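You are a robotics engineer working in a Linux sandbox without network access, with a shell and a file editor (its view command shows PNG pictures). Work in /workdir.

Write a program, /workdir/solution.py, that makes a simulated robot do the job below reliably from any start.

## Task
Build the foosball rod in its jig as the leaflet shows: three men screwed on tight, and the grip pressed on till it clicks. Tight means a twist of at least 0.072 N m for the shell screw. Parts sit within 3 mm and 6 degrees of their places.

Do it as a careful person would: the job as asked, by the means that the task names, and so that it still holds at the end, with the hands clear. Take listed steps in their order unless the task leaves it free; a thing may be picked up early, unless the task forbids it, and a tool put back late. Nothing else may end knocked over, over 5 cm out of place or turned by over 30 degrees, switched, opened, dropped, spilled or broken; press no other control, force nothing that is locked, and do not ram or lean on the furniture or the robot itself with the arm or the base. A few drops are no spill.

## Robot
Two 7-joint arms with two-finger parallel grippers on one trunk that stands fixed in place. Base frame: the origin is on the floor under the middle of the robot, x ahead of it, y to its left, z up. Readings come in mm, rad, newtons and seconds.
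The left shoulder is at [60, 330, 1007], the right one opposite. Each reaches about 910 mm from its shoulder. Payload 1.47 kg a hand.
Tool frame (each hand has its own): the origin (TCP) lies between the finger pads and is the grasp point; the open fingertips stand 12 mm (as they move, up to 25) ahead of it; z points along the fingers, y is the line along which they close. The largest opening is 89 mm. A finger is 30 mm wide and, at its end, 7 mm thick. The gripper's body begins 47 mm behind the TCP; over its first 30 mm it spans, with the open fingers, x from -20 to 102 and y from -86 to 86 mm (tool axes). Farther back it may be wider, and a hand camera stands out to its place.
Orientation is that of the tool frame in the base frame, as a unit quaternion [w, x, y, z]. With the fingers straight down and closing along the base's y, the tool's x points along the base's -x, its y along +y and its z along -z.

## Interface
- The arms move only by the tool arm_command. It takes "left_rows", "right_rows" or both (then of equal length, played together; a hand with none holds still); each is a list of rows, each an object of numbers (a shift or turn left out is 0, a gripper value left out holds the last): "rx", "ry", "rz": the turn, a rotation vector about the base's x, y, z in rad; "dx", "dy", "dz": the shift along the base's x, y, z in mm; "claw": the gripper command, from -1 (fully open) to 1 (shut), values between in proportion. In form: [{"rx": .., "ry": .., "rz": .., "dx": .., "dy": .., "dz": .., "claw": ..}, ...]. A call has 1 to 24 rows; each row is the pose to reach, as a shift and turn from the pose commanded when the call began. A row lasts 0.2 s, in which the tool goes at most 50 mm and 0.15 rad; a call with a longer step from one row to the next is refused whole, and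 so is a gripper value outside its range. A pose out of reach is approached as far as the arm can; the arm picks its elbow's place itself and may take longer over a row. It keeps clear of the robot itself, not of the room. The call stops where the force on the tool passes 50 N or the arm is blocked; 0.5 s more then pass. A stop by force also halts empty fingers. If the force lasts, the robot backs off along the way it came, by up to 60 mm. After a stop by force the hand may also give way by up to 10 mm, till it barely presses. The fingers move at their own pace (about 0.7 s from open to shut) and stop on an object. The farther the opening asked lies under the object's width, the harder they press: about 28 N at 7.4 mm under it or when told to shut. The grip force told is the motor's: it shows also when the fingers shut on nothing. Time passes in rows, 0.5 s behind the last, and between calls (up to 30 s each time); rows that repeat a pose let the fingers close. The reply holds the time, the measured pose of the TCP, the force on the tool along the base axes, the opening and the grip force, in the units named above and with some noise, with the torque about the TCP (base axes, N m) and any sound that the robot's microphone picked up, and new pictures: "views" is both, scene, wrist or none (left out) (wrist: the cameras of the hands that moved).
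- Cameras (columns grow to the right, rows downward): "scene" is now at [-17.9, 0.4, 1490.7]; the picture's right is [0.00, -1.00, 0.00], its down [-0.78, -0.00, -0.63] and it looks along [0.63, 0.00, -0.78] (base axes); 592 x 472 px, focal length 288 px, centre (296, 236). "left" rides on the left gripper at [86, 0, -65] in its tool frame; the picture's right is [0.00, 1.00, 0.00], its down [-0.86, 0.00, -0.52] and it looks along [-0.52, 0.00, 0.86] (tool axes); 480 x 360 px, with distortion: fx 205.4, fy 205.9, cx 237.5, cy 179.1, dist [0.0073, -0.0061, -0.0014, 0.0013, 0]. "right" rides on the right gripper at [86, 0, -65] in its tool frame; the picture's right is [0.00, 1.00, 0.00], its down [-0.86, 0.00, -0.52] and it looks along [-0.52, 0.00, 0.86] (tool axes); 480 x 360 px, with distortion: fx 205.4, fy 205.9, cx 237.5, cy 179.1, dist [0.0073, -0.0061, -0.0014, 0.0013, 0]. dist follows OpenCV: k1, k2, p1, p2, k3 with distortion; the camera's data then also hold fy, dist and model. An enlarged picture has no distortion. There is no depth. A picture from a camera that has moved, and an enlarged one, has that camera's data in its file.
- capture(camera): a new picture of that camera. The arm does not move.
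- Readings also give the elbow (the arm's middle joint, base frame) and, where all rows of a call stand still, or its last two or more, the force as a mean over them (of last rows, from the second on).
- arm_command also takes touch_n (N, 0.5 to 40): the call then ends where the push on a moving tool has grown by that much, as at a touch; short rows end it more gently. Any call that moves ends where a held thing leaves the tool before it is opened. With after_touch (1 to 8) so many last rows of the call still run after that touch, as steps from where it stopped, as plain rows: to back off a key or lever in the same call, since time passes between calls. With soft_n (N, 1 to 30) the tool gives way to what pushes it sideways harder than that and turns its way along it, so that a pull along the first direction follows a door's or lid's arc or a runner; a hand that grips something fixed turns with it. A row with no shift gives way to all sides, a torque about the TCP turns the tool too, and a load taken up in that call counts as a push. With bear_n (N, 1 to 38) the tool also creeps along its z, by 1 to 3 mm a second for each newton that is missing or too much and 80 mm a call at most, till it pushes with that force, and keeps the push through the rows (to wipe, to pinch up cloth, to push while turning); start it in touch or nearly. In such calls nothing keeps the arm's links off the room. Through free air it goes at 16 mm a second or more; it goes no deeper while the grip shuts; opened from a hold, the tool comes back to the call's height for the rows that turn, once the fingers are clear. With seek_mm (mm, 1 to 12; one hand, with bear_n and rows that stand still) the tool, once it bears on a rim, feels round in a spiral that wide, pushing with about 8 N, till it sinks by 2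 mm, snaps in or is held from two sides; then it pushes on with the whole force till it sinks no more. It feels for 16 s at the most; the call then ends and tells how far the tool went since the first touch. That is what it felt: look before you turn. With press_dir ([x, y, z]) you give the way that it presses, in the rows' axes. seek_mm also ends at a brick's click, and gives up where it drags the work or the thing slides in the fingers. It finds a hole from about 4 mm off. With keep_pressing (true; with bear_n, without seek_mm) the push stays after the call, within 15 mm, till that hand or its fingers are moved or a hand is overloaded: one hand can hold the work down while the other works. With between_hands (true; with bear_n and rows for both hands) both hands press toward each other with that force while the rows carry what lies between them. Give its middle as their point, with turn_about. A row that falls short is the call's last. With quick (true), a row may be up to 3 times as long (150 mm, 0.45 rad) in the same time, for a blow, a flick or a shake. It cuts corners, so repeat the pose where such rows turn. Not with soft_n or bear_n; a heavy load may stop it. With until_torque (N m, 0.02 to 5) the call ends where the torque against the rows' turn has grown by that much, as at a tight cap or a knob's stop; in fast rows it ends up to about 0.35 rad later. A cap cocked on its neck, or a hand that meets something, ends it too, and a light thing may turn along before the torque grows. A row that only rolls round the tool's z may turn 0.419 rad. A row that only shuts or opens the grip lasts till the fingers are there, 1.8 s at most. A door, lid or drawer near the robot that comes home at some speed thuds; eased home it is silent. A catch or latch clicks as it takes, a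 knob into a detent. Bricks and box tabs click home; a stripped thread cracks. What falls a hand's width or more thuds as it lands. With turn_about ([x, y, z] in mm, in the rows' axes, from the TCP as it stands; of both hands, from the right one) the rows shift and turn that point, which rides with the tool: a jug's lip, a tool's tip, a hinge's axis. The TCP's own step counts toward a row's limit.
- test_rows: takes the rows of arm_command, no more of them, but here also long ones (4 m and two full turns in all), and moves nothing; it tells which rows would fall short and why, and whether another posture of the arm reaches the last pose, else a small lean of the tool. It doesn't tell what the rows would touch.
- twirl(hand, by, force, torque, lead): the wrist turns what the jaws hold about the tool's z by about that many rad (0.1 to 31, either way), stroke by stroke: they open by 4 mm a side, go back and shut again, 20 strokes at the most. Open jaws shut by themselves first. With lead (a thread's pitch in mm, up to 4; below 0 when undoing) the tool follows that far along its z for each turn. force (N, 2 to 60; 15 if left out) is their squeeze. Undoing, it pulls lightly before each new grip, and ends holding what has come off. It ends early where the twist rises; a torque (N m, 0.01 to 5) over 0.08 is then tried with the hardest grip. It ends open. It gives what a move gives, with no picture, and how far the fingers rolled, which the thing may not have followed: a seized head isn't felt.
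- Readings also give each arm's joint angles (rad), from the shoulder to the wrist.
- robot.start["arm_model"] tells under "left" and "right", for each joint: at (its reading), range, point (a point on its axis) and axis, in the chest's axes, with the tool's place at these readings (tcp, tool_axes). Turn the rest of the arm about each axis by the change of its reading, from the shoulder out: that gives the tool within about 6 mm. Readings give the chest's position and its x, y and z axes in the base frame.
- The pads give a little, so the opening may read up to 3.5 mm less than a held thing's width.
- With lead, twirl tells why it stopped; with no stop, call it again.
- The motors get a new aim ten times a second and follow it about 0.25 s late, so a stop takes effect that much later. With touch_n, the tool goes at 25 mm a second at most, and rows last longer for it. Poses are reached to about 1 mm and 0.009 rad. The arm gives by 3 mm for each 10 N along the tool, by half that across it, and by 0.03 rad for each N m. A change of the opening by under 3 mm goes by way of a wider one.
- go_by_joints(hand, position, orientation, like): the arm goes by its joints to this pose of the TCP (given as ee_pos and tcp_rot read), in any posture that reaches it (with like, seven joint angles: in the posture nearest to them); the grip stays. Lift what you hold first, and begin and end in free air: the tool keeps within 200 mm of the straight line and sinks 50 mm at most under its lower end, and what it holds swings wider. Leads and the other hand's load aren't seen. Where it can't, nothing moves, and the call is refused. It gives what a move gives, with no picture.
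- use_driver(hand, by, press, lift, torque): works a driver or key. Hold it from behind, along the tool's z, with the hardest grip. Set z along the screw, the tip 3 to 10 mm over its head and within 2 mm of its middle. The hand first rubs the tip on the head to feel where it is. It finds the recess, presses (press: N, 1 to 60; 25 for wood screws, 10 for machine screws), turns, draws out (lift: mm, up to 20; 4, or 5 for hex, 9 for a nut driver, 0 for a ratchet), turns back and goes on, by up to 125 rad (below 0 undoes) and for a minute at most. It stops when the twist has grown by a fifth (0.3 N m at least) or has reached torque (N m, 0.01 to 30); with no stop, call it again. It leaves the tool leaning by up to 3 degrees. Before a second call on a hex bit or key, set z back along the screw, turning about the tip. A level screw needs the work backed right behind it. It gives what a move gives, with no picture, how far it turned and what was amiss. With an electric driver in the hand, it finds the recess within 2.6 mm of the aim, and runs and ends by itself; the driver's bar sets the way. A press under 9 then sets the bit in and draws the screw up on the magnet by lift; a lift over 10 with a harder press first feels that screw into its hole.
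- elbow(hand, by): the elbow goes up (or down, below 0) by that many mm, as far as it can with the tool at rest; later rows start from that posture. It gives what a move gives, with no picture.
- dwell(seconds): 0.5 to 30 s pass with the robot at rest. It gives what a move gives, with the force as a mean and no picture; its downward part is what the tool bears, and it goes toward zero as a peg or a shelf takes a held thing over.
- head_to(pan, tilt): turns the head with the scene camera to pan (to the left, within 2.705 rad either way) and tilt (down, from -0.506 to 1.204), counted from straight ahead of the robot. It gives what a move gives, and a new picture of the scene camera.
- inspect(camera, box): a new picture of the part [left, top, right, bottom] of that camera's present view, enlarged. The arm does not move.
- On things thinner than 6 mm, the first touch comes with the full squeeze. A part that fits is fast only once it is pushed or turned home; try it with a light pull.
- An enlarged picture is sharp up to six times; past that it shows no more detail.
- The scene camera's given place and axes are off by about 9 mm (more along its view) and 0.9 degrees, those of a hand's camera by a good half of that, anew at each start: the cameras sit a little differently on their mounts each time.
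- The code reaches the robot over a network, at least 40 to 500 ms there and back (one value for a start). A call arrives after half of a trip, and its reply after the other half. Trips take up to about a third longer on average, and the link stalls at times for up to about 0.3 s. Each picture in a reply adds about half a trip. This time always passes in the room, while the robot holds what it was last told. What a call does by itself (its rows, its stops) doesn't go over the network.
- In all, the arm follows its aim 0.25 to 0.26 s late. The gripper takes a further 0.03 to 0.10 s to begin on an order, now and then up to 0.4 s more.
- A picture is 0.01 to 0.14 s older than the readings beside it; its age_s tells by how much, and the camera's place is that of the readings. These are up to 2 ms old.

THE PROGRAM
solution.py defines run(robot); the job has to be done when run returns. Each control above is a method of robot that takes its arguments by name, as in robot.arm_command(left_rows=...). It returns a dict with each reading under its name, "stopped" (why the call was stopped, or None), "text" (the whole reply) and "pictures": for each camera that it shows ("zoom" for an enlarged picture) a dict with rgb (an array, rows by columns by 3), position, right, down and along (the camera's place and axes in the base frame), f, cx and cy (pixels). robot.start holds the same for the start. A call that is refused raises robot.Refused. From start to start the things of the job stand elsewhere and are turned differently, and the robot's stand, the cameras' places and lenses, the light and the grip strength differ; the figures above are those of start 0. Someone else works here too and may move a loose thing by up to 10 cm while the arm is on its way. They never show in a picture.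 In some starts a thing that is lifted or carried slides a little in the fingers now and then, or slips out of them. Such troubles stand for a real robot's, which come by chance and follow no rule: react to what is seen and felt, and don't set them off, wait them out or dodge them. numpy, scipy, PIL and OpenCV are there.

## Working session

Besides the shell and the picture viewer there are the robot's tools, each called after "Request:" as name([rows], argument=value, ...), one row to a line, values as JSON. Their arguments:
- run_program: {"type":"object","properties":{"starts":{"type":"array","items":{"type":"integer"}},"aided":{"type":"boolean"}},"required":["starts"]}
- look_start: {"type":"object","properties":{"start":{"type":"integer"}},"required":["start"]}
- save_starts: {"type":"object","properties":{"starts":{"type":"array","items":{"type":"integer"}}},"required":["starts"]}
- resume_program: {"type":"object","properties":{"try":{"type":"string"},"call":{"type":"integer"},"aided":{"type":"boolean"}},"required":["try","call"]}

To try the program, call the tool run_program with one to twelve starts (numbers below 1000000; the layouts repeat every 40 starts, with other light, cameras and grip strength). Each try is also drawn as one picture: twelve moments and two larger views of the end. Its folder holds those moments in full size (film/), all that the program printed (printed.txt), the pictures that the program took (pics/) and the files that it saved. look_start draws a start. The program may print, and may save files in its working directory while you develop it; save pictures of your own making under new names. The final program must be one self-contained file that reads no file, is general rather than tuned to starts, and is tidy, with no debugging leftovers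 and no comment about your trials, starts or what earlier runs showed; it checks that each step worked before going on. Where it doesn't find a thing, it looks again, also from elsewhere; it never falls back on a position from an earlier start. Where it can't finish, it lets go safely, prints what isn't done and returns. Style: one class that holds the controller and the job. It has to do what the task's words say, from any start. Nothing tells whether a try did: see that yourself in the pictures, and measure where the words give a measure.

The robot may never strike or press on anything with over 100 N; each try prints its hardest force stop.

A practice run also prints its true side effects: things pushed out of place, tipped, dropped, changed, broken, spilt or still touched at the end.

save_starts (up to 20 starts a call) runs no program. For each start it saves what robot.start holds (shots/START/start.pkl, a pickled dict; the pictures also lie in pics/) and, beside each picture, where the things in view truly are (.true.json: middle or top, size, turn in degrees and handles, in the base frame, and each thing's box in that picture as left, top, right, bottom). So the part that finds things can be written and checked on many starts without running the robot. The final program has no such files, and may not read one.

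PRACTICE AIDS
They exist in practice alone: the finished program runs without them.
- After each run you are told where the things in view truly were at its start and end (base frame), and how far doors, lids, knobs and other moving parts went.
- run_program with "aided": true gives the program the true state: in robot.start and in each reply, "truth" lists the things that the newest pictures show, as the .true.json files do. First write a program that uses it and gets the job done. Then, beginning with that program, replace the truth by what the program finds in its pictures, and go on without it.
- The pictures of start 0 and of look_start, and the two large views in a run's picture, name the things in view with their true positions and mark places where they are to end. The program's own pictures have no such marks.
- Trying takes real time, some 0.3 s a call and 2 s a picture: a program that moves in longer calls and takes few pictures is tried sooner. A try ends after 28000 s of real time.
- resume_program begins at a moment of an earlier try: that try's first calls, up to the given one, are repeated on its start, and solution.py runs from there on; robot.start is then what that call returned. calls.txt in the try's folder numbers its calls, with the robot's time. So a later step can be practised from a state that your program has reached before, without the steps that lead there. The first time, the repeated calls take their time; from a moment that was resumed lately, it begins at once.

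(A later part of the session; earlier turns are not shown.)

```bash
cd /workdir; grep -l FITERROR runs/053*/log.txt; grep -n "the grip (real" runs/053_start147/log.txt; awk '/== the grip \(real/{f=1} f' runs/053_start147/log.txt | cut -c1-220 | head -70
```

```text
866:CHECKPOINT 721 == the grip (real 1242 s)
CHECKPOINT 721 == the grip (real 1242 s)
   #722 t1573   rx3 [524.0, -269.1, 879.4] F[-0.8, 1.0, 0.3] T[0.0, 0.0, 0.0] w41.3 g0.0  
   #723 t1576 go_by_joints {'hand': 'right', 'position': [813.9983572485485, -221.70766395560662, 873.5447534715831], 'orientation': [0.21187481085454146, 0.7559245873896591, -0.2936651143350332, 0.5453878283641083], 'li
   #724 t1578   rx5 [813.0, -221.8, 796.1] F[-0.3, -0.1, -0.5] T[0.0, -0.03, -0.02] w45.3 g0.1  
   #725 t0 inspect {'camera': 'right', 'box': [194.0, 103.0, 331.0, 206.0]}   
FIT grip 0.93 moved [0.77 2.06 0.12] [-1 -1 13] in jig [ 191.8 -255.1   -2.3]
BORE 0.31 [-0.12  0.99  0.  ] 0.48
   #726 t1579   rx3 [814.6, -221.7, 867.4] F[0.5, 0.2, 0.6] T[0.02, -0.02, -0.03] w45.3 g0.0  
   #727 t1585 go_by_joints {'hand': 'right', 'position': [824.4435134741692, -450.31770486151555, 866.838756841742], 'orientation': [-0.20816450765597982, 0.7579023273284053, 0.28852251806023926, 0.5468147369582399], 'li
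   #728 t1586   rx4 [823.6, -450.9, 798.2] F[-0.2, 0.1, 0.5] T[0.0, 0.02, 0.0] w45.3 g0.2  
   #729 t0 inspect {'camera': 'right', 'box': [124.0, 111.0, 259.0, 212.0]}   
FIT grip 0.91 moved [-1.14 -0.17  0.3 ] [-1 -2 -4] in jig [ 192.1 -256.2   -2. ]
BORE 0.03 [ 0.12 -0.99 -0.  ] 0.38
MOUTH toward [-0.12  0.99  0.  ]
DRAG grip [ 192. -256.   -2.]
   #730 t1588   rx2 [824.0, -450.8, 855.8] F[0.8, 0.3, 0.0] T[0.02, 0.02, -0.01] w45.3 g0.1  
   #731 t1592 go_by_joints {'hand': 'right', 'position': [883.2592020781714, -337.49304136933085, 863.6434395062819], 'orientation': [0.06689604367510846, 0.9213229295731596, -0.18326252504255944, 0.3363091222348477], 'l
   #732 t1593   rx3 [883.5, -338.1, 818.8] F[0.6, -0.2, 0.1] T[0.03, 0.0, 0.0] w0.0 g22.7  
   #733 t1597  {'touch_n': 3} rx14 [883.4, -337.4, 799.6] F[-0.1, -0.8, 0.8] T[-0.01, 0.01, 0.02] w0.0 g22.7 q[0.02, 1.16, -0.01, 0.97, -0.65, 0.43, 0.93] STOP:stopped in row 14 (right hand): touch; the commanded pose no
   #734 t1599  {'bear_n': 3, 'press_dir': [0, 0, -1], 'touch_n': 5} rx7 [864.8, -329.5, 799.6] F[-1.3, -0.7, 3.0] T[-0.03, 0.03, 0.01] w0.0 g21.7 q[0.06, 1.07, -0.06, 1.13, -0.69, 0.36, 1.01]  
   #735 t1600   rx5 [865.3, -329.7, 836.9] F[0.9, 0.1, -0.5] T[0.03, -0.01, -0.01] w0.0 g23.0  
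TROUBLE the grip: the grip could not be gripped where it lay
   #736 t1601   rx2 [864.3, -329.9, 873.5] F[0.6, -0.3, 1.0] T[0.01, 0.01, -0.03] w0.0 g23.2  
   #737 t1604 go_by_joints {'hand': 'right', 'position': [300.0, -560.0, 1060.0], 'orientation': [0.0, 0.7071067811865475, -0.7071067811865475, 0.0], 'like': [-0.7641247773733871, 0.19263909813241434, 0.0, 2.214554702553
   #738 t0 inspect {'camera': 'scene', 'box': [126.0, 172.0, 270.0, 286.0]}   
   #739 t0 inspect {'camera': 'scene', 'box': [215.0, 172.0, 358.0, 286.0]}   
   #740 t0 inspect {'camera': 'scene', 'box': [304.0, 172.0, 447.0, 286.0]}   
   #741 t0 inspect {'camera': 'scene', 'box': [393.0, 172.0, 536.0, 286.0]}   
   #742 t1608 go_by_joints {'hand': 'right', 'position': [829.0105423103548, -318.1270451063145, 880.4805614702594], 'orientation': [-0.0020165373170540077, 0.9688802361575292, 0.007897400111235147, 0.24739574093355485],
   #743 t1609   rx2 [829.5, -318.7, 871.2] F[-1.1, 0.1, 0.4] T[-0.02, 0.02, 0.03] w45.2 g0.0  
   #744 t0 inspect {'camera': 'right', 'box': [121.0, 94.0, 348.0, 264.0]}   
   #745 t1610   rx2 [828.4, -317.4, 869.4] F[0.2, 0.3, 0.2] T[-0.02, -0.03, 0.01] w45.2 g0.1  
   #746 t0 inspect {'camera': 'right', 'box': [121.0, 92.0, 350.0, 264.0]}   
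   #747 t1611   rx2 [829.3, -318.1, 868.7] F[0.3, 0.9, -0.6] T[0.03, -0.01, -0.01] w45.2 g0.0  
   #748 t0 inspect {'camera': 'right', 'box': [120.0, 92.0, 348.0, 263.0]}   
SEARCH grip at [ 173. -236.    0.] score 1.98 share 0.99 found [ 175.5 -247.7   -1.5] x [-0.11  0.99  0.01] zz 0.99 1s
SEARCH grip at [ 176. -248.   -1.] score 1.98 share 0.98 found [ 175.3 -247.7   -1.5] x [ 0.11 -0.99 -0.01] zz 0.99 1s
SURVEY [('driver', -165, -165, 1.0), ('grip', 175, -248, 0.98)] 7529
TROUBLE the grip: the grip's open end is not to be seen
   #749 t1613   rx1 [828.9, -318.1, 880.9] F[-0.3, -0.2, 0.2] T[0.01, 0.02, 0.01] w45.2 g0.0  
   #750 t1616 go_by_joints {'hand': 'right', 'position': [300.0, -560.0, 1060.0], 'orientation': [0.0, 0.7071067811865475, -0.7071067811865475, 0.0], 'like': [-0.7641247773733871, 0.19263909813241434, 0.0, 2.214554702553
   #751 t0 inspect {'camera': 'scene', 'box': [126.0, 172.0, 270.0, 286.0]}   
   #752 t0 inspect {'camera': 'scene', 'box': [215.0, 172.0, 358.0, 286.0]}   
   #753 t0 inspect {'camera': 'scene', 'box': [304.0, 172.0, 447.0, 286.0]}   
   #754 t0 inspect {'camera': 'scene', 'box': [393.0, 172.0, 536.0, 286.0]}   
SURVEY [('driver', -165, -165, 1.0), ('grip', 175, -248, 0.98)] 7529
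TROUBLE the grip: the grip's open end is not to be seen
   #755 t0 inspect {'camera': 'scene', 'box': [126.0, 172.0, 270.0, 286.0]}   
   #756 t0 inspect {'camera': 'scene', 'box': [215.0, 172.0, 358.0, 286.0]}   
   #757 t0 inspect {'camera': 'scene', 'box': [304.0, 172.0, 447.0, 286.0]}   
   #758 t0 inspect {'camera': 'scene', 'box': [393.0, 172.0, 536.0, 286.0]}   
SURVEY [('driver', -165, -165, 1.0), ('grip', 175, -248, 0.98)] 7529
TROUBLE the grip: the grip's open end is not to be seen
   #759 t0 inspect {'camera': 'scene', 'box': [126.0, 172.0, 270.0, 286.0]}   
   #760 t0 inspect {'camera': 'scene', 'box': [215.0, 172.0, 358.0, 286.0]}   
   #761 t0 inspect {'camera': 'scene', 'box': [304.0, 172.0, 447.0, 286.0]}   
   #762 t0 inspect {'camera': 'scene', 'box': [393.0, 172.0, 536.0, 286.0]}   
SURVEY [('driver', -165, -165, 1.0), ('grip', 175, -248, 0.98)] 7529
TROUBLE the grip: the grip's open end is not to be seen
   #763 t0 inspect {'camera': 'scene', 'box': [126.0, 172.0, 270.0, 286.0]}   
   #764 t0 inspect {'camera': 'scene', 'box': [215.0, 172.0, 358.0, 286.0]}   
   #765 t0 inspect {'camera': 'scene', 'box': [304.0, 172.0, 447.0, 286.0]}   
   #766 t0 inspect {'camera': 'scene', 'box': [393.0, 172.0, 536.0, 286.0]}   
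SURVEY [('driver', -165, -165, 1.0), ('grip', 175, -248, 0.98)] 7529
TROUBLE the grip: the grip's open end is not to be seen
   #767 t0 inspect {'camera': 'scene', 'box': [126.0, 172.0, 270.0, 286.0]}   
   #768 t0 inspect {'camera': 'scene', 'box': [215.0, 172.0, 358.0, 286.0]}   
   #769 t0 inspect {'camera': 'scene', 'box': [304.0, 172.0, 447.0, 286.0]}   
   #770 t0 inspect {'camera': 'scene', 'box': [393.0, 172.0, 536.0, 286.0]}   
SURVEY [('driver', -165, -165, 1.0), ('grip', 175, -248, 0.98)] 7529
```

View /workdir/runs/053_start147/film.png

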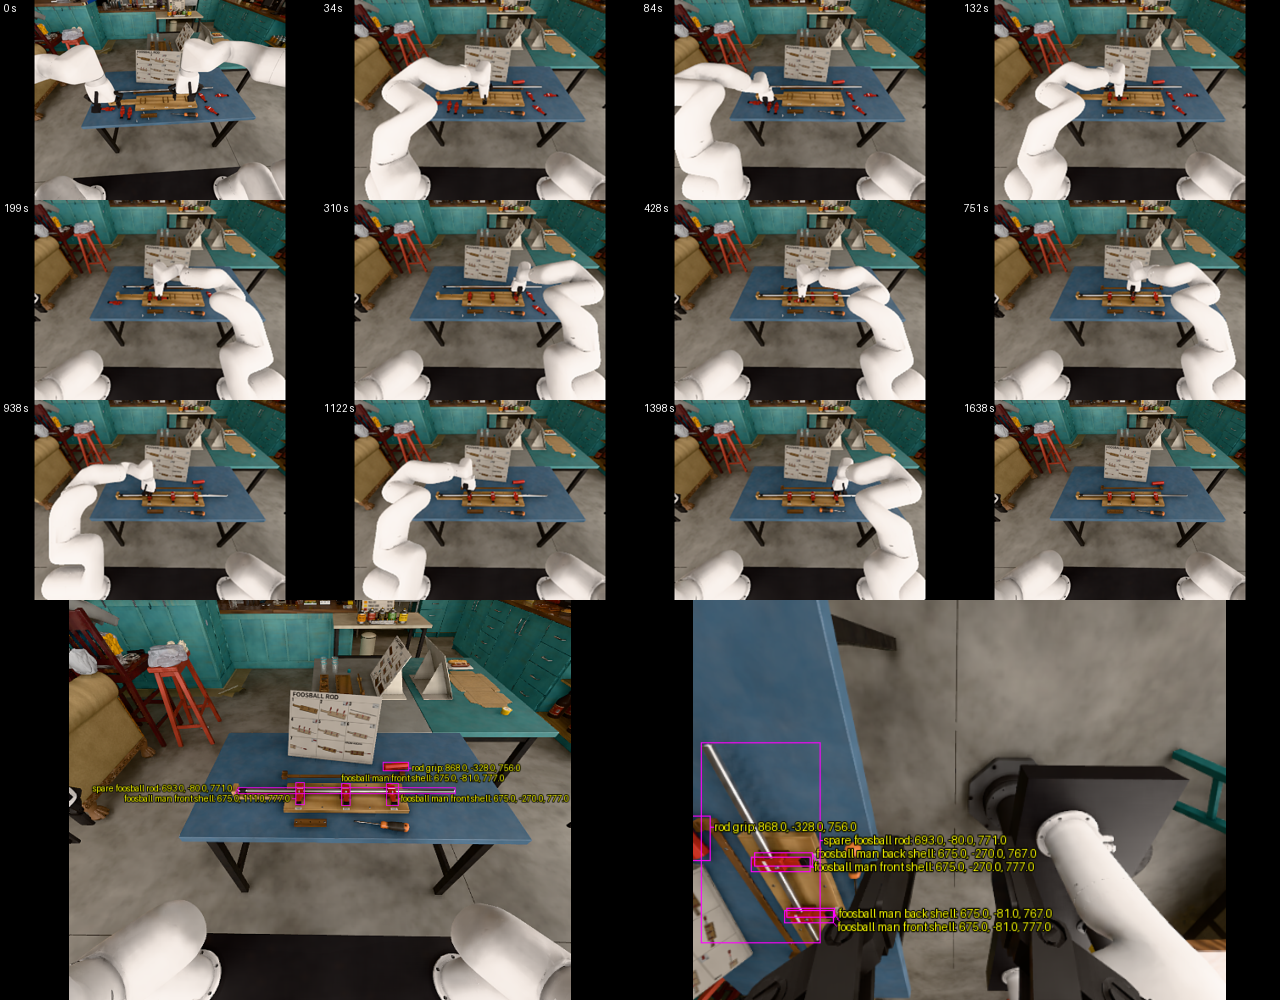

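```bash
cd /workdir; sed -n 128,400p dev/p4_job.py
```

```text
    def view_from(self, point, facing, distance):
        """Brings a hand's camera in front of a point of a surface; gives that hand, or None."""
        obstacles, options = tree_of(self.obstacles()), []
        for hand, twist, pitch in product(HANDS, np.linspace(-2.4, 2.4, 13), np.linspace(-0.25, 1.25, 7)):
            rotation = tool_axes(outward(hand, point) + twist) @ turn((0, pitch, 0))
            tool = pose(point - rotation @ apply(self.mounts[hand], (0, 0, distance)), rotation)
            frontal = -facing @ rotation @ self.mounts[hand][:3, 2]
            if frontal > 0.35 and within_reach(hand, tool):
                options.append((0.1 * abs(twist) + 0.8 * abs(pitch) - frontal, hand, tool))
        for _, hand, tool in sorted(options, key=lambda option: option[0]):
            if self.clearance(tool, 45, obstacles) > 9:
                self.travel(hand, tool, 45)
                return hand
        return None

    def find(self, kind):
        """The loose things of a kind. Where none is known, the head looks again, then the hands do."""
        if not self.loose(kind):
            self.survey()
        for x, y in product((100, -85), (140, -140, 435, -435)):
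            frame, half = self.jig @ pose((x, y, -PLATE_THICK)), np.array([115, 175])
            hand = not self.loose(kind) and self.view_from(frame[:3, 3], UP, 290)
            if hand:
                self.look_for_strays([self.look(hand, apply(frame, corners(*np.c_[-half, half], [0])))], frame, half)
        if not self.loose(kind):
            raise Trouble(f"no loose {NAMES[kind]} is to be seen")
        return self.loose(kind)

    def refit(self, hand, kind, guess, freedom, margin):
        """The pose of a thing that the hand's camera sees near a guess, and how much of it was seen."""
        model = MODELS[kind]
        parts = (model[0] if isinstance(model, list) else model).parts
        view = self.look(hand, grown(apply(guess, np.vstack(parts)), margin))
        if self.held[hand] and gap(self.held_pose(hand), guess) > 1:
            view.hidden += bodies_of(self.held[hand].kind, self.held_pose(hand))
        reaches = [reach for reach in (16, 8, 4, 2, 1, 0.7) if reach <= margin]
        place, share = fit_outline([view], model, guess, freedom, reaches)
        return Record(pose=place, share=share, view=view)

    def look_closely(self, hand, thing):
        """Corrects the pose of a resting thing; gives the view."""
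        margin = 4 if thing.stray and thing.kind == "screw" else 12
        model = "standing screw" if is_standing(thing) else thing.kind
        seen = self.refit(hand, model, thing.pose, level_freedom(thing, 6.0), margin)
        if seen.share < 0.6 * min(thing.share, 0.85):
            thing.sure = False
            raise Trouble(f"the {NAMES[thing.kind]} is not where it was")
        thing.pose = seen.pose
        return seen.view

    # ---------------------------------------------------------------- planning

    def clearance(self, tool, opening, obstacles):
        """How far the hand at a pose keeps off the table and off a tree of points."""
        over_table = apply(tool, hand_corners(opening)[16:])[:, 2].min() - self.jig[2, 3] + PLATE_THICK
        boxes, room = hand_boxes(opening), over_table
        for group in (boxes[:2], boxes[2:6], boxes[6:]):
            if room > 0:
                low, high = group[:, 0].min(0) - 10, group[:, 1].max(0) + 10
                near = obstacles.query_ball_point(apply(tool, (low + high) / 2), np.linalg.norm(high - low) / 2)
                points = apply(inverse(tool), obstacles.data[near])
                room = min(room, box_clearance(group, points[np.all((points > low) & (points < high), 1)]))
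        return room

    def plan(self, thing, goals=None, square=True, hands=HANDS, obstacles=None):
        """The best grasp that lifts a thing from where it rests and sets it at one of the goals, or None.

        A goal is a cost and a pose; without goals the thing is only to be lifted.
        """
        points = self.obstacles(but=thing) if obstacles is None else obstacles
        beneath = points[:, 2] < apply(thing.pose, CLOUDS[thing.kind])[:, 2].min() + 1
        around = tree_of(points[~beneath | (np.linalg.norm(points - middle_of(thing), axis=1) > 70)])
        obstacles, best = tree_of(points), None
        for cost, tool, width in sorted(grasp_options(thing, square), key=lambda option: option[0]):
            failures = sum(max(3 - gap(tool, failed) / 50, 1) for failed in self.failed_grasps
                           if np.linalg.norm((tool - failed)[:3, 3]) < 25)
            able = [hand for hand in hands if within_reach(hand, tool)]
            if failures >= 5 or not able or best and cost + failures >= best.cost:
                continue
            rooms = {play: self.clearance(tool, width + play, around) for play in (14.0, 7.0)}
            tightness, play = min(((max(6 - room, 0) / 3 + (14 - play) / 10, play)
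                                   for play, room in rooms.items() if room > 0.5), default=(0, None))
            if play is None:
                continue
            grasp = inverse(held_as(thing, tool))
            ends = [(0, thing.pose, tool)] if goals is None else [(extra, goal, goal @ grasp) for extra, goal in goals]
            options = [(cost + failures + tightness + extra + strain(hand, tool) + strain(hand, end), hand, goal, end)
                       for extra, goal, end in ends for hand in able if within_reach(hand, end)]
            for total, hand, goal, end in sorted(options, key=lambda option: option[0]):
                if not (best and total >= best.cost) and (goals is None or self.clearance(
                        shifted(end, UP * (12 if square else 1.5)), width + 7, obstacles) > 0.5):
                    best = Record(cost=total, hand=hand, thing=thing, grasp=inverse(thing.pose) @ tool,
                                  width=width, opening=width + play, goal=goal)
        return best

    def free_spots(self, thing, rest):
        """Level frames off the rod's line where a thing so resting has room all round; the handiest first."""
        obstacles = self.obstacles(but=thing)
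        spots = [(-58, y + 17 * way, 0, way * np.pi / 2)
                 for y, way in product((-95, 95), (-1, 1)) if thing.kind in SHELLS]
        yaws = (np.pi / 2,) if thing.kind == "grip" else np.arange(4) * np.pi / 2
        middle = self.in_jig(middle_of(thing))
        spots += sorted(product(range(-170, 200, 15), range(-570, 600, 30), [-PLATE_THICK], yaws),
                        key=lambda spot: np.linalg.norm(middle - spot[:3]))
        trees = {z: cKDTree(obstacles[obstacles[:, 2] > self.jig[2, 3] + z + 1][:, :2]) for z in (0, -PLATE_THICK)}
        for x, y, z, yaw in spots:
            spot = self.jig @ flat((x, y, z), yaw)
            points = apply(spot @ rest, CLOUDS[thing.kind][::7])
            across, along, _ = self.in_jig(points).T
            if (np.abs(across).min() > (45 if z else 30) and across.min() > TABLE[0][0] + 10
                    and np.abs(along).max() < TABLE[1][1] - 15 and trees[z].query(points[:, :2])[0].min() > 14):
                yield spot

    # ---------------------------------------------------------------- handling

    def set_opening(self, opening, *hands):
        self.call("arm_command", **{hand + "_rows": [make_row(pose(), pose(), opening)] for hand in hands})

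    def nudge(self, hand, shift, step=5.0, **options):
        """A straight shift from the pose last commanded, without a turn."""
        count = min(int(np.linalg.norm(shift) / step) + 1, 24)
        rows = [make_row(pose(), pose(np.multiply(shift, (i + 1) / count))) for i in range(count)]
        return self.call("arm_command", **{hand + "_rows": rows}, **options)["stopped"]

    def settle(self, hand, goal, tolerance, point=(0, 0, 25), axes=(1, 1, 0.5)):
        """Corrects the pose until a point of the tool is where it should be."""
        for attempt in range(10):
            tool = self.tool(hand)
            error = apply(goal, point) - apply(tool, point)
            twist = turn_vector(goal[:3, :3] @ tool[:3, :3].T)
            askew = np.abs(twist).max() > 0.007 + 0.001 * attempt
            if np.linalg.norm(error * axes) < tolerance * (1 + attempt / 10) and not askew:
                return
            if self.force(hand) @ unit(error) < -6:
                return
            rotation = turn(0.6 * twist * askew)
            shift = 0.7 * error - (rotation - np.eye(3)) @ tool[:3, :3] @ point
            self.call("arm_command", **{hand + "_rows": [make_row(pose(), pose(shift, rotation))] * 2})

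    def pick(self, plan):
        hand, thing = plan.hand, plan.thing
        self.failed_grasps.append(thing.pose @ plan.grasp)
        self.travel(hand, raised(hand, thing.pose @ plan.grasp, 50), plan.opening)
        self.look_closely(hand, thing)
        tool, thing.sure = thing.pose @ plan.grasp, False
        way = way_out(tool)
        self.go({hand: shifted(tool, way * 18)}, step=20)
        self.settle(hand, shifted(tool, way * 18), 1.0)
        touched = self.nudge(hand, tool[:3, 3] + way * 2 - self.tool(hand)[:3, 3], touch_n=4)
        if gap(self.tool(hand), tool) > 5:
            self.nudge(hand, way * 30, step=10)
            raise Trouble(f"the fingers landed on something at the {NAMES[thing.kind]}")
        if not touched:
            self.settle(hand, tool, 0.6, axes=(0.7, 0.7, 1))
        self.set_opening(0, hand)
        if not -3.5 < self.opening(hand) - plan.width < 3.9:
            raise Trouble(f"the fingers did not get the {NAMES[thing.kind]}")
        self.failed_grasps.pop()
        thing.in_hand = held_as(thing, self.tool(hand))
        thing.gripped_width, self.held[hand] = min(self.opening(hand), plan.width + 2), thing
        if thing.kind == "driver" and self.driver_home is None:
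            self.driver_home = thing.pose
        self.nudge(hand, UP * 25, step=10)
        self.check_load()

    def held_pose(self, hand):
        return self.tool(hand) @ self.held[hand].in_hand

    def carry(self, hand, place):
        self.travel(hand, place @ inverse(self.held[hand].in_hand))

    def look_in_hand(self, hand):
        """Measures how a thing sits in the fingers. If it shows badly after a new grip too, touch has to do."""
        thing = self.held[hand]
        model, freedom, margin = IN_HAND[thing.kind]
        seen = self.refit(hand, model, self.held_pose(hand), freedom, margin)
        if seen.share < 0.6 and not self.gripped_anew:
            self.gripped_anew = True
            raise Trouble(f"the {NAMES[thing.kind]} does not show where it should be in the fingers")
        if seen.share > 0.4:
            thing.in_hand = inverse(self.tool(hand)) @ seen.pose
        self.gripped_anew = seen.share < 0.6

    def let_go(self, hand):
        self.check_load()
        thing = self.held[hand]
        thing.pose, self.held[hand] = self.held_pose(hand), None
        self.set_opening(thing.gripped_width + 8, hand)
        self.nudge(hand, way_out(self.tool(hand)) * 45, step=10)

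    def put_down(self, hand, place):
        thing = self.held[hand]
        self.carry(hand, shifted(place, UP * 12))
        self.nudge(hand, -UP * 18, step=3, touch_n=2.5)
        self.let_go(hand)
        thing.pose, thing.sure = place, True
        if place is self.driver_home:
            thing.sure = self.refit(hand, "driver", place, level_freedom(thing, 6.0), 12).share > 0.5
            self.driver_home = None if thing.sure else place

    def put_away(self, hand):
        """Puts what a hand holds back in its place, or on a free spot if it has none within reach."""
        thing, obstacles = self.held[hand], tree_of(self.obstacles())
        places = [self.driver_home] * (thing.kind == "driver") + [thing.pose] * (not thing.stray)
        rest = resting(thing)

        def is_handy(place):
            tool = shifted(place @ inverse(thing.in_hand), UP * 1.5)
            return within_reach(hand, tool) and self.clearance(tool, thing.gripped_width + 8, obstacles) > 0.5

        places = chain(places, (spot @ rest for spot in self.free_spots(thing, rest)))
        self.put_down(hand, next(filter(is_handy, places), thing.pose))

    def plan_aside(self, thing, **use):
        """A plan that moves a thing to a spot from where it can be taken up for a use, as given to plan."""
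        obstacles, rest = self.obstacles(but=thing), resting(thing)
        if self.plan(thing, square=False) is None:
            return None
        onward = ((self.plan(make_thing(thing.kind, spot @ rest), obstacles=obstacles, **use), spot @ rest)
                  for spot in self.free_spots(thing, rest))
        goals = ((plan.cost, place) for plan, place in onward if plan)
        return next(filter(None, (self.plan(thing, list(islice(goals, 12)), False) for _ in range(4))), None)

    def drag_way(self, thing, points):
        """A level shift after which a thing can be gripped, or else one toward free room."""
        cloud = apply(thing.pose, CLOUDS[thing.kind])
        walls = tree_of(points[points[:, 2] > cloud[:, 2].min() + 2, :2])

        def rooms(way):
            return [walls.query((cloud + share * way)[:, :2])[0].min() for share in (0, 0.15, 0.3, 0.6, 1)]

        def helps(way):
            return min(rooms(way)) > min(rooms(way)[0], 5) - 1 and self.plan(
                make_thing(thing.kind, shifted(thing.pose, way)), square=False, obstacles=points)

        def cost(way):
            distance = min(np.linalg.norm((middle_of(thing) + way - SHOULDER[hand])[:2]) for hand in HANDS)
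            return max(distance - 720, 0) / 4 - np.sqrt(rooms(way)).sum()

        ways = [way for length in (20, 35, 60, 100) for way in sorted(np.c_[ring(length), np.zeros(16)], key=cost)
                if self.in_jig(cloud + way)[:, 0].min() > TABLE[0][0]]
        return next(filter(helps, ways), ways[0])

    def drag(self, thing):
        """Draws a thing that is hemmed in or too far off, with a corner of the shut fingers."""
        points, cloud = self.obstacles(but=thing), apply(thing.pose, CLOUDS[thing.kind])
        obstacles, way = tree_of(points), self.drag_way(thing, points)
        aim = middle_of(thing) + UP * 30 - unit(way) * 6 * (thing.kind in ("grip", "driver"))
        spot, options = cloud[np.argmin(np.linalg.norm(cloud - aim, axis=1))], []
        for hand, heading, (pitch, aside) in product(HANDS, np.arange(16) * np.pi / 8, DRAG_LEANS):
            rotation = tool_axes(heading) @ turn((0, pitch, 0))
            tool = pose(spot + rotation @ (aside, 0, -finger_reach(0)), rotation)
            if within_reach(hand, tool) and within_reach(hand, shifted(tool, way)):
                room = min(self.clearance(shifted(tool, share * way), 0, obstacles) for share in (0, 0.5, 1))
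                if room > 0.5:
                    options.append((strain(hand, tool) + pitch + aside / 14 - min(room, 5), hand, tool))
        if options:
            _, hand, tool = min(options, key=lambda option: option[0])
            thing.sure = False
            self.travel(hand, shifted(tool, UP * 20), 0)
            self.settle(hand, shifted(tool, UP * 20), 0.8)
            self.nudge(hand, -UP * 26, step=2, touch_n=3)
            self.nudge(hand, way, step=3, bear_n=3, press_dir=[0, 0, -1], touch_n=5)
            self.nudge(hand, UP * 40, step=10)

    def set_aside(self, things, **use):
        plan = cheapest(self.plan_aside(thing, **use) for thing in things)
        if plan is None:
            self.drag(things[0])
            raise Trouble(f"the {NAMES[things[0].kind]} could not be gripped where it lay")
        self.pick(plan)
        self.put_down(plan.hand, plan.goal)
```

```bash
cd /workdir; sed -n 400,660p dev/p4_job.py
```

```text
    def take(self, things, **use):
        """Takes up one of the things for a use, with a change of grip or of hand if need be."""
        for _ in range(3):
            plan = cheapest(self.plan(thing, **use) for thing in things)
            if plan:
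                self.pick(plan)
                return plan
            self.set_aside(things, **use)
        raise Trouble(f"no {NAMES[things[0].kind]} can be taken up")

    def turn_over(self, shell):
        """Sets an overturned shell on its edge, so that it sinks down right side up."""
        spots = islice(self.free_spots(shell, RESTING[shell.kind]), 60)
        plan = self.take([shell], square=False,
                         goals=[(index / 40, spot @ toppling(shell)) for index, spot in enumerate(spots)])
        self.put_down(plan.hand, plan.goal)
        shell.sure = False
        self.survey()

    def clear_away(self, is_in_the_way):
        """Moves aside the loose parts that are in the way."""
        for _ in range(8):
            thing = next(filter(is_in_the_way, self.loose(*SHELLS, "grip", "screw")), None)
            if thing is None:
                return
            if is_overturned(thing):
                self.turn_over(thing)
            else:
                self.set_aside([thing], goals=self.goals_of(thing.kind))
                self.survey()
        raise Trouble("something stays in the way")

    def fetch(self, kind, **use):
        """Takes up a thing of a kind; one that has strayed comes first, as it may be in the way."""
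        for thing in filter(is_overturned, self.find(kind)):
            self.turn_over(thing)
        things = self.find(kind)
        return self.take([thing for thing in things if thing.stray] or things, **use)

    def slide_in(self, hand, place, way, rim, pecks, point=(0, 0, 0)):
        """Brings the held part to its place along a direction; where it lands on a rim, it tries beside."""
        thing = self.held[hand]
        goal = place @ inverse(thing.in_hand)

        def push(length, force):
            self.nudge(hand, way * length, step=1.5, touch_n=force)
            self.check_load()
            return way @ (goal - self.tool(hand))[:3, 3]

        self.go({hand: shifted(goal, -way * (rim + 3))}, step=10)
        for offset in pecks @ np.linalg.svd(way[None])[2][1:]:
            self.settle(hand, shifted(goal, offset - way * (rim + 2.5)), 0.4,
                        apply(thing.in_hand, point), 1 - 0.6 * np.abs(way))
            short = push(rim + 5, 3)
            if 0.4 * rim < short < rim - 1:
                short = push(short + 2, 6)
            if short < rim / 2:
                return True
            self.nudge(hand, -way * (rim + 3 - short))
        self.nudge(hand, -way * 10)
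        return False

    def feel_height(self, hand, point, force, opening=0.0):
        """Lowers the fingertips on a spot; gives how much higher than the point they met something."""
        tool = pose(point + UP * finger_reach(opening), self.tool(hand)[:3, :3])
        tool = shifted(tool, UP * (point[2] - self.lowest(hand, tool) + 0.25))
        self.go({hand: shifted(tool, UP * 16)}, opening=opening, hold=3)
        self.nudge(hand, -UP * 24, step=2, touch_n=force)
        height = self.tool(hand)[2, 3] - tool[2, 3]
        self.nudge(hand, UP * 30, step=15)
        return height

    # ------------------------------------------------------------------ shells

    def home(self, nest):
        return self.jig @ pose((0, nest, SHELL_THICK))

    def tuck_in(self, hand, home):
        """Dips a corner of the held back shell into its nest, slides it to the rails and levels it."""
        axes = home[:3, :3]
        tilted = home @ pose(NEST_CORNER, turn(NEST_TILT)) @ pose(-NEST_CORNER) @ inverse(self.held[hand].in_hand)
        for inset in (2.5, 4.0):
            start = shifted(tilted, axes @ (-inset - 0.5, -inset, 6))
            self.go({hand: start}, step=10)
            self.settle(hand, start, 0.8)
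            self.nudge(hand, -UP * 9, step=1.5, touch_n=2.5)
            if (self.tool(hand) - tilted)[2, 3] < 2.4:
                for axis in (1, 0):
                    self.nudge(hand, axes[:, axis] * 9, step=1, touch_n=3)
                rows = [make_row(pose(), pose(axes @ (0.6, 0.6, 0), turn(axes @ NEST_TILT * -share)))
                        for share in np.linspace(0, 1, 7)]
                corner = apply(self.held_pose(hand), NEST_CORNER) - self.tool(hand)[:3, 3]
                self.call("arm_command", **{hand + "_rows": rows}, turn_about=corner.tolist(), touch_n=8)
                self.nudge(hand, -UP * 8, step=1, touch_n=5)
                self.check_load()
                if (self.held_pose(hand) - home)[2, 3] < 2.0:
                    return True
            self.nudge(hand, UP * 8, step=3)
        return False

    def seat_shell(self, kind, nest):
        home = self.home(nest)
        taken = cKDTree(apply(home, CLOUDS[kind]))
        self.clear_away(lambda thing: taken.query(apply(thing.pose, CLOUDS[thing.kind]))[0].min() < 12)
        plan = self.fetch(kind, goals=[(0, home)])
        hand, shell = plan.hand, plan.thing
        for pecks in PECKS:
            self.carry(hand, shifted(home, UP * 30 + self.jig[:3, 1] * 65 * (-np.sign(nest) or SIDE[hand])))
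            self.look_in_hand(hand)
            self.go({hand: shifted(home, UP * 30) @ inverse(shell.in_hand)})
            if self.tuck_in(hand, home) if kind == "back" else self.slide_in(hand, home, -UP, 6.0, pecks):
                break
        else:
            raise Trouble(f"the {NAMES[kind]} does not sink into its place")
        self.let_go(hand)
        seen = self.refit(hand, kind, home, (2, 2, 2, 0.1, 0.1, 0.05), 8)
        error = inverse(home) @ seen.pose
        if (seen.share < 0.6 or np.abs(error[:2, 3]).max() > 3 or np.abs(turn_vector(error[:3, :3])).max() > 0.06
                or kind == "front" and self.feel_height(hand, apply(home, (-2, 0, SHELL_THICK)), 10) > 2.0):
            shell.pose = seen.pose
            self.set_aside([shell], goals=[(0, home)])
            raise Trouble(f"the {NAMES[kind]} did not lie flat in its place")
        shell.pose, shell.done = home, True

    # --------------------------------------------------------------------- rod

    def rod_rest(self):
        return self.jig @ flat(ROD_ON_REST, np.pi / 2)

    def rod_home(self):
        return self.jig @ flat((0, STOP_FACE - ROD_LENGTH / 2, SHELL_THICK), np.pi / 2)

    def goals_of(self, kind):
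        if kind == "grip":
            return [(0, self.rod_home() @ pose((-(ROD_LENGTH + GRIP_LENGTH) / 2 - 10, 0, 0)))]
        if kind == "screw":
            return self.screw_goals(NESTS[1])
        return [(0, self.home(nest)) for nest in NESTS]

    def is_by_rod(self, thing):
        """Whether the rod, once in the jig, would cover a thing or hem it in."""
        x, y, z = self.in_jig(apply(thing.pose, CLOUDS[thing.kind])).T
        distance = np.abs(x[np.abs(y) < ROD_LENGTH / 2 + 12]).min(initial=99)
        if distance < (32 if z.max() > 2 else 13):
            return True
        obstacles = np.vstack([self.obstacles(but=thing), apply(self.rod_home(), CLOUDS["rod"])])
        return distance < 40 and not self.plan(thing, square=False, obstacles=obstacles)

    def rod_grasp(self, hand, rod, goal, roll):
        """Where along the rod a hand has most room: its poses where the rod lies and at the goal.

        Away from the grooves the hand leans by roll, to reach farther.
        """
        obstacles, options = tree_of(self.obstacles(but=rod)), []
        places = [(place, roll * (self.in_jig(place[:3, 3])[0] > 20)) for place in (rod.pose, goal)]
        nearest = 340 if hand == "left" else 310  # the left hand's camera has to see the bumper
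        for along in np.arange(nearest, 391, 10) * SIDE[hand]:
            tools = [place @ pose((along, 0, 0), tool_axes((hand == "right") * np.pi, (-angle, 0, 0)))
                     @ pose((0, 0, 8.5 - finger_reach(2 * ROD_RADIUS))) for place, angle in places]
            room = min(self.clearance(tools[0], 34, obstacles), self.clearance(tools[1], 26, obstacles))
            if min(reach_margin(hand, tool) for tool in tools) > 15:
                options.append((min(room, 8) - abs(abs(along) - 340) / 100, tools))
        return max(options, key=lambda option: option[0], default=(None, None))[1]

    def check_rod(self, place, margin):
        """Whether the left hand's camera sees the rod's bumper where it is with the rod at a place."""
        seen = self.refit("left", "bumper", place, (8, 2, 1, 0.001, 0.001, 0.001), margin)
        return seen.share > 0.45 and gap(seen.pose, place) < 4.5

    def take_rod(self, rod, goal):
        """Grips the rod with both hands; gives their poses for the rod at the goal."""
        for roll in np.arange(0, 0.6, 0.06):
            grasps = {hand: self.rod_grasp(hand, rod, goal, roll) for hand in HANDS}
            if all(grasps.values()):
                break
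        else:
            raise Trouble("the rod is out of reach")
        starts, ends = ({hand: grasps[hand][i] for hand in HANDS} for i in (0, 1))
        for hand in HANDS:
            self.travel(hand, raised(hand, starts[hand], 50), 36, alone=False)
        rod.sure = False
        if not self.check_rod(rod.pose, 16):
            raise Trouble("the rod is not where it was")
        self.go(all_shifted(starts, UP * 20), step=15, hold=1)
        for hand in HANDS:
            self.settle(hand, shifted(starts[hand], UP * 20), 1.0)
        self.move(starts, step=5, touch_n=5)
        if any(gap(self.tool(hand), starts[hand]) > 5 for hand in HANDS):
            raise Trouble("the fingers landed on something at the rod")
        for hand in HANDS:
            self.settle(hand, starts[hand], 0.7)
        self.set_opening(0, *HANDS)
        if any(abs(self.opening(hand) - 2 * ROD_RADIUS) > 3 for hand in HANDS):
            raise Trouble("the fingers did not get the rod")
        for hand in HANDS:
            self.held[hand] = Record(kind="rod", in_hand=inverse(self.tool(hand)) @ rod.pose,
                                     gripped_width=self.opening(hand))
        return ends

    def carry_rod(self, ends):
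        """Brings the hands with the rod to just above these poses."""
        starts = {hand: self.tool(hand) for hand in HANDS}
        level = 28 + max(tool[2, 3] for tool in (*starts.values(), *ends.values()))
        for tools, step in ((starts, 10), (ends, 15)):
            self.go({hand: shifted(tool, UP * (level - tool[2, 3])) for hand, tool in tools.items()}, step=step)
        self.go(all_shifted(ends, UP * 10), step=8, hold=1)

    def meet_stop(self, ends):
        """Brings the rod over the grooves, with its bumper's end at the stop."""
        along = self.jig[:3, 1]
        self.carry_rod(all_shifted(ends, -along * 8))
        stopped = self.move(all_shifted(ends, UP * 10 + along * 20), step=1.5, touch_n=4)
        self.check_load()
        if not stopped:
            raise Trouble("the rod does not meet the stop")
        beyond = {hand: along @ (self.tool(hand) - ends[hand])[:3, 3] - 0.4 for hand in HANDS}
        for hand in HANDS:
            self.settle(hand, shifted(ends[hand], along * beyond[hand] + UP * 8), 0.6)
        self.check_load()

    def release_rod(self):
        """Lowers the rod until it rests, and takes the hands off it."""
        holding = [hand for hand in HANDS if self.held[hand] and self.opening(hand) > ROD_RADIUS]
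        self.held = dict.fromkeys(HANDS)
        if holding:
            rows = [make_row(pose(), pose(-UP * depth)) for depth in np.r_[1:11] * 1.2]
            for _ in range(5):
                if self.call("arm_command", **{hand + "_rows": rows for hand in holding}, touch_n=5)["stopped"]:
                    break
        self.set_opening(26, *HANDS)
        self.go({hand: shifted(self.tool(hand), UP * 50) for hand in HANDS}, step=15)

    def move_rod(self, rod, goal, carry):
        ends = self.take_rod(rod, goal)
        try:
            carry(ends)
        finally:
            self.release_rod()
        if not self.check_rod(goal, 8):
            raise Trouble("the rod does not lie in its place")
        rod.pose, rod.sure = goal, True

    def lay_rod(self):
        self.survey()
        rod = self.loose("rod")[0]
        over_jig = abs(self.in_jig(rod.pose[:3, 3])[0]) < 40
        if over_jig and (self.missing(*KIT) or any(map(self.is_by_rod, self.loose(*SHELLS, "grip", "screw")))):
            self.move_rod(rod, self.rod_rest(), self.carry_rod)
            self.survey()
        for nest in NESTS:
            if not any(thing.done and gap(thing.pose, self.home(nest)) < 1 for thing in self.things):
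                self.seat_shell("back", nest)
        self.clear_away(self.is_by_rod)
        self.move_rod(rod, self.rod_home(), self.meet_stop)
        rod.done = True

    # ------------------------------------------------------------------ screws

    def screw_goals(self, nest):
        hole = apply(self.home(nest), HOLE)
```

```bash
cd /workdir; awk '/== tightening the middle screw \(real/{f=1} f' runs/053_start161/log.txt | grep -v "inspect" | cut -c1-200 | grep -v "^   #" | head -90
```

```text
CHECKPOINT 358 == tightening the middle screw (real 531 s)
PICK driver right 1.1 at [-149. -191.   -2.] to [-144. -153.   -5.]
FIT driver 0.86 moved [-2.89 -1.06  0.24] [ 0  4 11] in jig [-142.9 -156.2   -4.6]
TROUBLE tightening the middle screw: the screwdriver slipped out of the right hand
SEARCH driver at [-48.  49.   0.] score 0.47 share 0.34 found [-79.1  13.8  74.2] x [-0.14  0.97 -0.18] zz 0.98 2s
SEARCH driver at [-79.  14.  74.] score 0.55 share 0.26 found [-105.8   67.9  121.1] x [0.84 0.45 0.3 ] zz 0.9 2s
SEARCH driver at [ 175. -266.    0.] score 0.6 share 0.31 found [ 134.3 -215.2   46.8] x [ 0.27 -0.18  0.95] zz 0.32 2s
SEARCH driver at [ 134. -215.   47.] score 0.62 share 0.48 found [  93.7 -238.    88. ] x [0.54 0.03 0.84] zz 0.54 2s
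SEARCH driver at [-59. -41.   0.] score 0.43 share 0.29 found [-106.2   -0.1   -2. ] x [ 0.99  0.08 -0.07] zz 1.0 2s
SEARCH driver at [-106.   -0.   -2.] score 0.43 share 0.27 found [-133.7   45.2   75.8] x [-0.43  0.89  0.17] zz 0.93 2s
SEARCH driver at [ -64. -157.    0.] score 0.5 share 0.27 found [-140.5 -213.9   56.3] x [-0.44 -0.76 -0.48] zz 0.83 2s
SEARCH driver at [-141. -214.   56.] score 0.51 share 0.33 found [-158.7 -165.3   91.2] x [0.85 0.07 0.52] zz 0.85 2s
SEARCH driver at [-35. 144.   0.] score 0.41 share 0.26 found [-56.3 216.4  15.9] x [ 0.54  0.84 -0.07] zz 1.0 2s
SEARCH driver at [-56. 216.  16.] score 0.44 share 0.27 found [-79.5 158.8  82.9] x [0.76 0.51 0.4 ] zz 0.91 2s
SEARCH driver at [-157.  129.    0.] score 0.41 share 0.3 found [-217.5   98.4   -2. ] x [ 0.11 -0.99 -0.07] zz 1.0 2s
SEARCH driver at [-217.   98.   -2.] score 0.42 share 0.16 found [-263.4  116.3   80.7] x [-0.92  0.07 -0.39] zz 0.91 2s
SEARCH driver at [ -6. 502.   0.] score 0.35 share 0.27 found [-19.5 473.8  -2.3] x [ 0.16 -0.99 -0.07] zz 1.0 2s
SEARCH driver at [-19. 474.  -2.] score 0.38 share 0.22 found [-111.2  520.9   62.1] x [ 0.66 -0.26  0.7 ] zz 0.7 2s
SEARCH driver at [ 90. 476.   0.] score 0.35 share 0.2 found [ 40.1 448.8  62.7] x [ 0.67 -0.65  0.35] zz 0.93 2s
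SEARCH driver at [ 40. 449.  63.] score 0.53 share 0.33 found [-32.5 460.6  -2.3] x [-1.   -0.06 -0.07] zz 1.0 2s
SURVEY [('grip', -95, -540, 1.0), ('screw', -170, 176, 1.0), ('screw', 69, 357, 1.0)] 7529
SEARCH driver at [-48.  49.   0.] score 0.42 share 0.27 found [-70.1  18.9  90.7] x [-0.2   0.94 -0.29] zz 0.93 2s
SEARCH driver at [-70.  19.  91.] score 0.68 share 0.41 found [-104.6   33.8  142.5] x [0.74 0.42 0.52] zz 0.8 2s
SEARCH driver at [ 175. -269.    0.] score 0.74 share 0.43 found [  74.7 -195.    -2.4] x [-0.99  0.09 -0.07] zz 1.0 2s
SEARCH driver at [  75. -195.   -2.] score 1.01 share 0.74 found [  66.7 -110.    43.1] x [ 0.39 -0.67  0.63] zz 0.78 2s
SEARCH driver at [-60. -41.   0.] score 0.45 share 0.25 found [-103.2    2.6   17. ] x [ 0.99 -0.08 -0.06] zz 1.0 2s
SEARCH driver at [-103.    3.   17.] score 0.43 share 0.24 found [-171.8   57.9   -2.6] x [ 0.04  1.   -0.07] zz 1.0 2s
SEARCH driver at [ -64. -156.    0.] score 0.43 share 0.26 found [-128.5 -232.1   55.4] x [-0.36 -0.88 -0.32] zz 0.91 2s
SEARCH driver at [-129. -232.   55.] score 1.3 share 1.0 found [-174.4 -278.5  121.2] x [0.71 0.58 0.4 ] zz 0.92 1s
SURVEY [('grip', -95, -540, 1.0), ('screw', -170, 176, 1.0), ('screw', 69, 357, 1.0), ('driver', -174, -279, 1.0)] 7529
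PICK driver right 2.6 at [-174. -279.  121.] to [-147. -256.  136.]
FIT driver 0.24 moved [ 6.34 -1.2   0.01] [ 0  0 11] in jig [-142.  -253.6  138.8]
TROUBLE tightening the middle screw: the screwdriver is not where it was
SEARCH driver at [-48.  50.   0.] score 0.44 share 0.3 found [-75.7  15.9  82.1] x [-0.16  0.96 -0.24] zz 0.92 2s
SEARCH driver at [-76.  16.  82.] score 0.64 share 0.34 found [-110.1   12.   154. ] x [ 0.88  0.29 -0.36] zz 0.93 2s
SEARCH driver at [ 177. -268.    0.] score 0.44 share 0.15 found [ 107.9 -205.4   65.4] x [-0.79  0.4  -0.47] zz 0.85 2s
SEARCH driver at [ 108. -205.   65.] score 0.64 share 0.41 found [  74.8 -191.9   -2.9] x [-0.07  1.   -0.07] zz 1.0 1s
SEARCH driver at [-60. -42.   0.] score 0.4 share 0.2 found [-101.6    3.    16.7] x [ 0.99 -0.08 -0.06] zz 1.0 2s
SEARCH driver at [-102.    3.   17.] score 0.41 share 0.21 found [-125.8  -45.7   71.2] x [0.66 0.54 0.52] zz 0.85 2s
SEARCH driver at [ -64. -157.    0.] score 0.44 share 0.27 found [-137.6 -230.3   46.9] x [-0.16 -0.98 -0.14] zz 0.95 2s
SEARCH driver at [-138. -230.   47.] score 0.47 share 0.19 found [-192.2 -255.3  114.2] x [ 0.32  0.95 -0.01] zz 0.99 1s
SEARCH driver at [-36. 143.   0.] score 0.38 share 0.22 found [-69.7 210.   15.1] x [ 0.67  0.74 -0.07] zz 1.0 2s
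SEARCH driver at [-70. 210.  15.] score 0.42 share 0.23 found [-100.6  162.3   66.1] x [ 0.81  0.47 -0.34] zz 0.92 2s
SEARCH driver at [-157.  130.    0.] score 0.33 share 0.17 found [-201.6  155.3   -1.9] x [ 0.97  0.24 -0.06] zz 1.0 2s
SEARCH driver at [-202.  155.   -2.] score 0.53 share 0.33 found [-281.5  151.5   65.6] x [-0.84 -0.21 -0.5 ] zz 0.85 2s
SEARCH driver at [-32. 231.   0.] score 0.45 share 0.25 found [-79.2 191.4  15.2] x [ 0.99 -0.11 -0.07] zz 1.0 2s
SEARCH driver at [-79. 191.  15.] score 0.5 share 0.3 found [-138.   151.1   78.2] x [-0.75 -0.66  0.03] zz 1.0 2s
SEARCH driver at [ -5. 500.   0.] score 0.27 share 0.07 found [-87.4 459.3  73.3] x [0.05 0.97 0.24] zz 0.97 1s
SEARCH driver at [-87. 459.  73.] score 0.5 share 0.2 found [-111.7  485.   129.6] x [ 0.91  0.42 -0.06] zz 1.0 1s
SURVEY [('grip', -95, -540, 1.0), ('screw', -170, 176, 1.0), ('screw', 69, 357, 1.0)] 7529
SEARCH driver at [-48.  49.   0.] score 0.48 share 0.35 found [-76.5  19.4  77.2] x [-0.15  0.97 -0.19] zz 0.98 2s
SEARCH driver at [-76.  19.  77.] score 0.64 share 0.34 found [-102.9   69.   128.1] x [0.88 0.36 0.32] zz 0.91 2s
SEARCH driver at [ 177. -268.    0.] score 0.56 share 0.3 found [ 104.5 -146.3  105.1] x [-0.31  0.37 -0.88] zz 0.47 2s
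SEARCH driver at [ 104. -146.  105.] score 0.72 share 0.57 found [  99.4 -109.8   -2.8] x [ 0.05  1.   -0.07] zz 1.0 1s
SEARCH driver at [-59. -40.   0.] score 0.39 share 0.2 found [-101.2    1.6   16.7] x [ 1.   -0.08 -0.06] zz 1.0 2s
SEARCH driver at [-101.    2.   17.] score 0.46 share 0.26 found [-126.5  -40.3   68.8] x [0.63 0.63 0.46] zz 0.87 2s
SEARCH driver at [-37. 144.   0.] score 0.39 share 0.24 found [-84.2 166.8  15.7] x [ 0.7   0.71 -0.07] zz 1.0 2s
SEARCH driver at [-84. 167.  16.] score 0.42 share 0.24 found [-132.8  152.9   52. ] x [ 0.96  0.16 -0.23] zz 0.97 2s
SEARCH driver at [ -64. -157.    0.] score 0.43 share 0.25 found [-125.  -225.4   58.9] x [-0.33 -0.9  -0.29] zz 0.93 2s
SEARCH driver at [-125. -225.   59.] score 0.63 share 0.33 found [-133.4 -274.4  133.1] x [0.86 0.   0.51] zz 0.8 1s
SEARCH driver at [-157.  130.    0.] score 0.42 share 0.31 found [-218.   100.1   -2.6] x [ 0.1  -0.99 -0.07] zz 1.0 2s
SEARCH driver at [-218.  100.   -3.] score 0.43 share 0.2 found [-263.7  111.7   79.3] x [-0.99 -0.03 -0.14] zz 0.92 2s
SEARCH driver at [-32. 231.   0.] score 0.46 share 0.26 found [-79.3 191.2  15.3] x [ 0.99 -0.11 -0.07] zz 1.0 2s
SEARCH driver at [-79. 191.  15.] score 0.48 share 0.25 found [-96.7 213.   85.8] x [0.46 0.72 0.52] zz 0.81 2s
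SEARCH driver at [ 143. -285.    0.] score 0.52 share 0.31 found [  93.1 -230.    -2.6] x [-0.64  0.77 -0.07] zz 1.0 2s
SEARCH driver at [  93. -230.   -3.] score 1.23 share 0.93 found [  41.  -163.3   51.8] x [-0.03  1.    0.01] zz 0.99 2s
SURVEY [('grip', -95, -540, 1.0), ('screw', -170, 176, 1.0), ('screw', 69, 357, 1.0), ('driver', 41, -163, 0.93)] 7529
PICK driver right 1.3 at [  41. -163.   52.] to [  40. -125.   52.]
FIT driver 0.32 moved [ 4.29 -0.38  0.01] [  0   0 -38] in jig [  40.2 -120.8   52.1]
TROUBLE tightening the middle screw: the screwdriver is not where it was
SEARCH driver at [-48.  51.   0.] score 0.41 share 0.27 found [-100.    93.9   65.2] x [-0.01  0.98  0.19] zz 0.97 2s
SEARCH driver at [-100.   94.   65.] score 0.73 share 0.44 found [-103.    73.3  130.5] x [-0.26  0.76  0.59] zz 0.8 2s
SEARCH driver at [ 177. -268.    0.] score 0.56 share 0.42 found [ 128.5 -194.6   -1.7] x [ 0.    1.   -0.06] zz 1.0 2s
SEARCH driver at [ 128. -195.   -2.] score 1.28 share 0.98 found [  75.8 -126.9   59.8] x [0.31 0.89 0.32] zz 0.93 1s
SURVEY [('grip', -95, -540, 1.0), ('screw', -170, 176, 1.0), ('screw', 69, 357, 1.0), ('driver', 76, -127, 0.98)] 7529
PICK driver right 2.3 at [  76. -127.   60.] to [ 88. -93.  72.]
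FIT driver 0.11 moved [-1.3   0.91 -0.02] [ 0  0 22] in jig [ 86.5 -93.7  71.9]
TROUBLE tightening the middle screw: the screwdriver is not where it was
SEARCH driver at [-49.  48.   0.] score 0.38 share 0.25 found [-77.9  17.9  75.8] x [-0.18  0.96 -0.22] zz 0.94 2s
SEARCH driver at [-78.  18.  76.] score 0.89 share 0.62 found [-116.4   32.1  135.3] x [0.77 0.29 0.57] zz 0.78 2s
SEARCH driver at [ 177. -267.    0.] score 0.84 share 0.55 found [ 140.9 -219.    78.5] x [ 0.28 -0.36  0.89] zz 0.44 2s
SEARCH driver at [ 141. -219.   79.] score 0.78 share 0.54 found [  98.6 -145.6   61.9] x [0.3  0.77 0.57] zz 0.8 2s
SEARCH driver at [-60. -42.   0.] score 0.42 share 0.23 found [-104.3   -0.7   16.6] x [ 1.   -0.06 -0.06] zz 1.0 2s
SEARCH driver at [-104.   -1.   17.] score 0.42 share 0.19 found [-138.5  -59.7   79.5] x [-0.68 -0.7  -0.24] zz 0.96 2s
SEARCH driver at [ -64. -156.    0.] score 0.52 share 0.34 found [-103.  -224.7   80.4] x [ 0.79 -0.2   0.58] zz 0.76 2s
SEARCH driver at [-103. -225.   80.] score 0.57 share 0.33 found [-163.9 -146.2   91.9] x [0.98 0.22 0.03] zz 0.99 1s
SEARCH driver at [ -6. 501.   0.] score 0.4 share 0.19 found [-81.6 452.3  97. ] x [ 0.23 -0.95  0.22] zz 0.97 1s
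SEARCH driver at [-82. 452.  97.] score 1.24 share 0.96 found [-97.  398.8 125.4] x [ 0.83 -0.07  0.55] zz 0.82 1s
SURVEY [('grip', -95, -540, 1.0), ('screw', -170, 176, 1.0), ('screw', 69, 357, 1.0), ('driver', -97, 399, 0.96)] 7529
PICK driver right 3.8 at [-97. 399. 125.] to [-65. 396. 146.]
```

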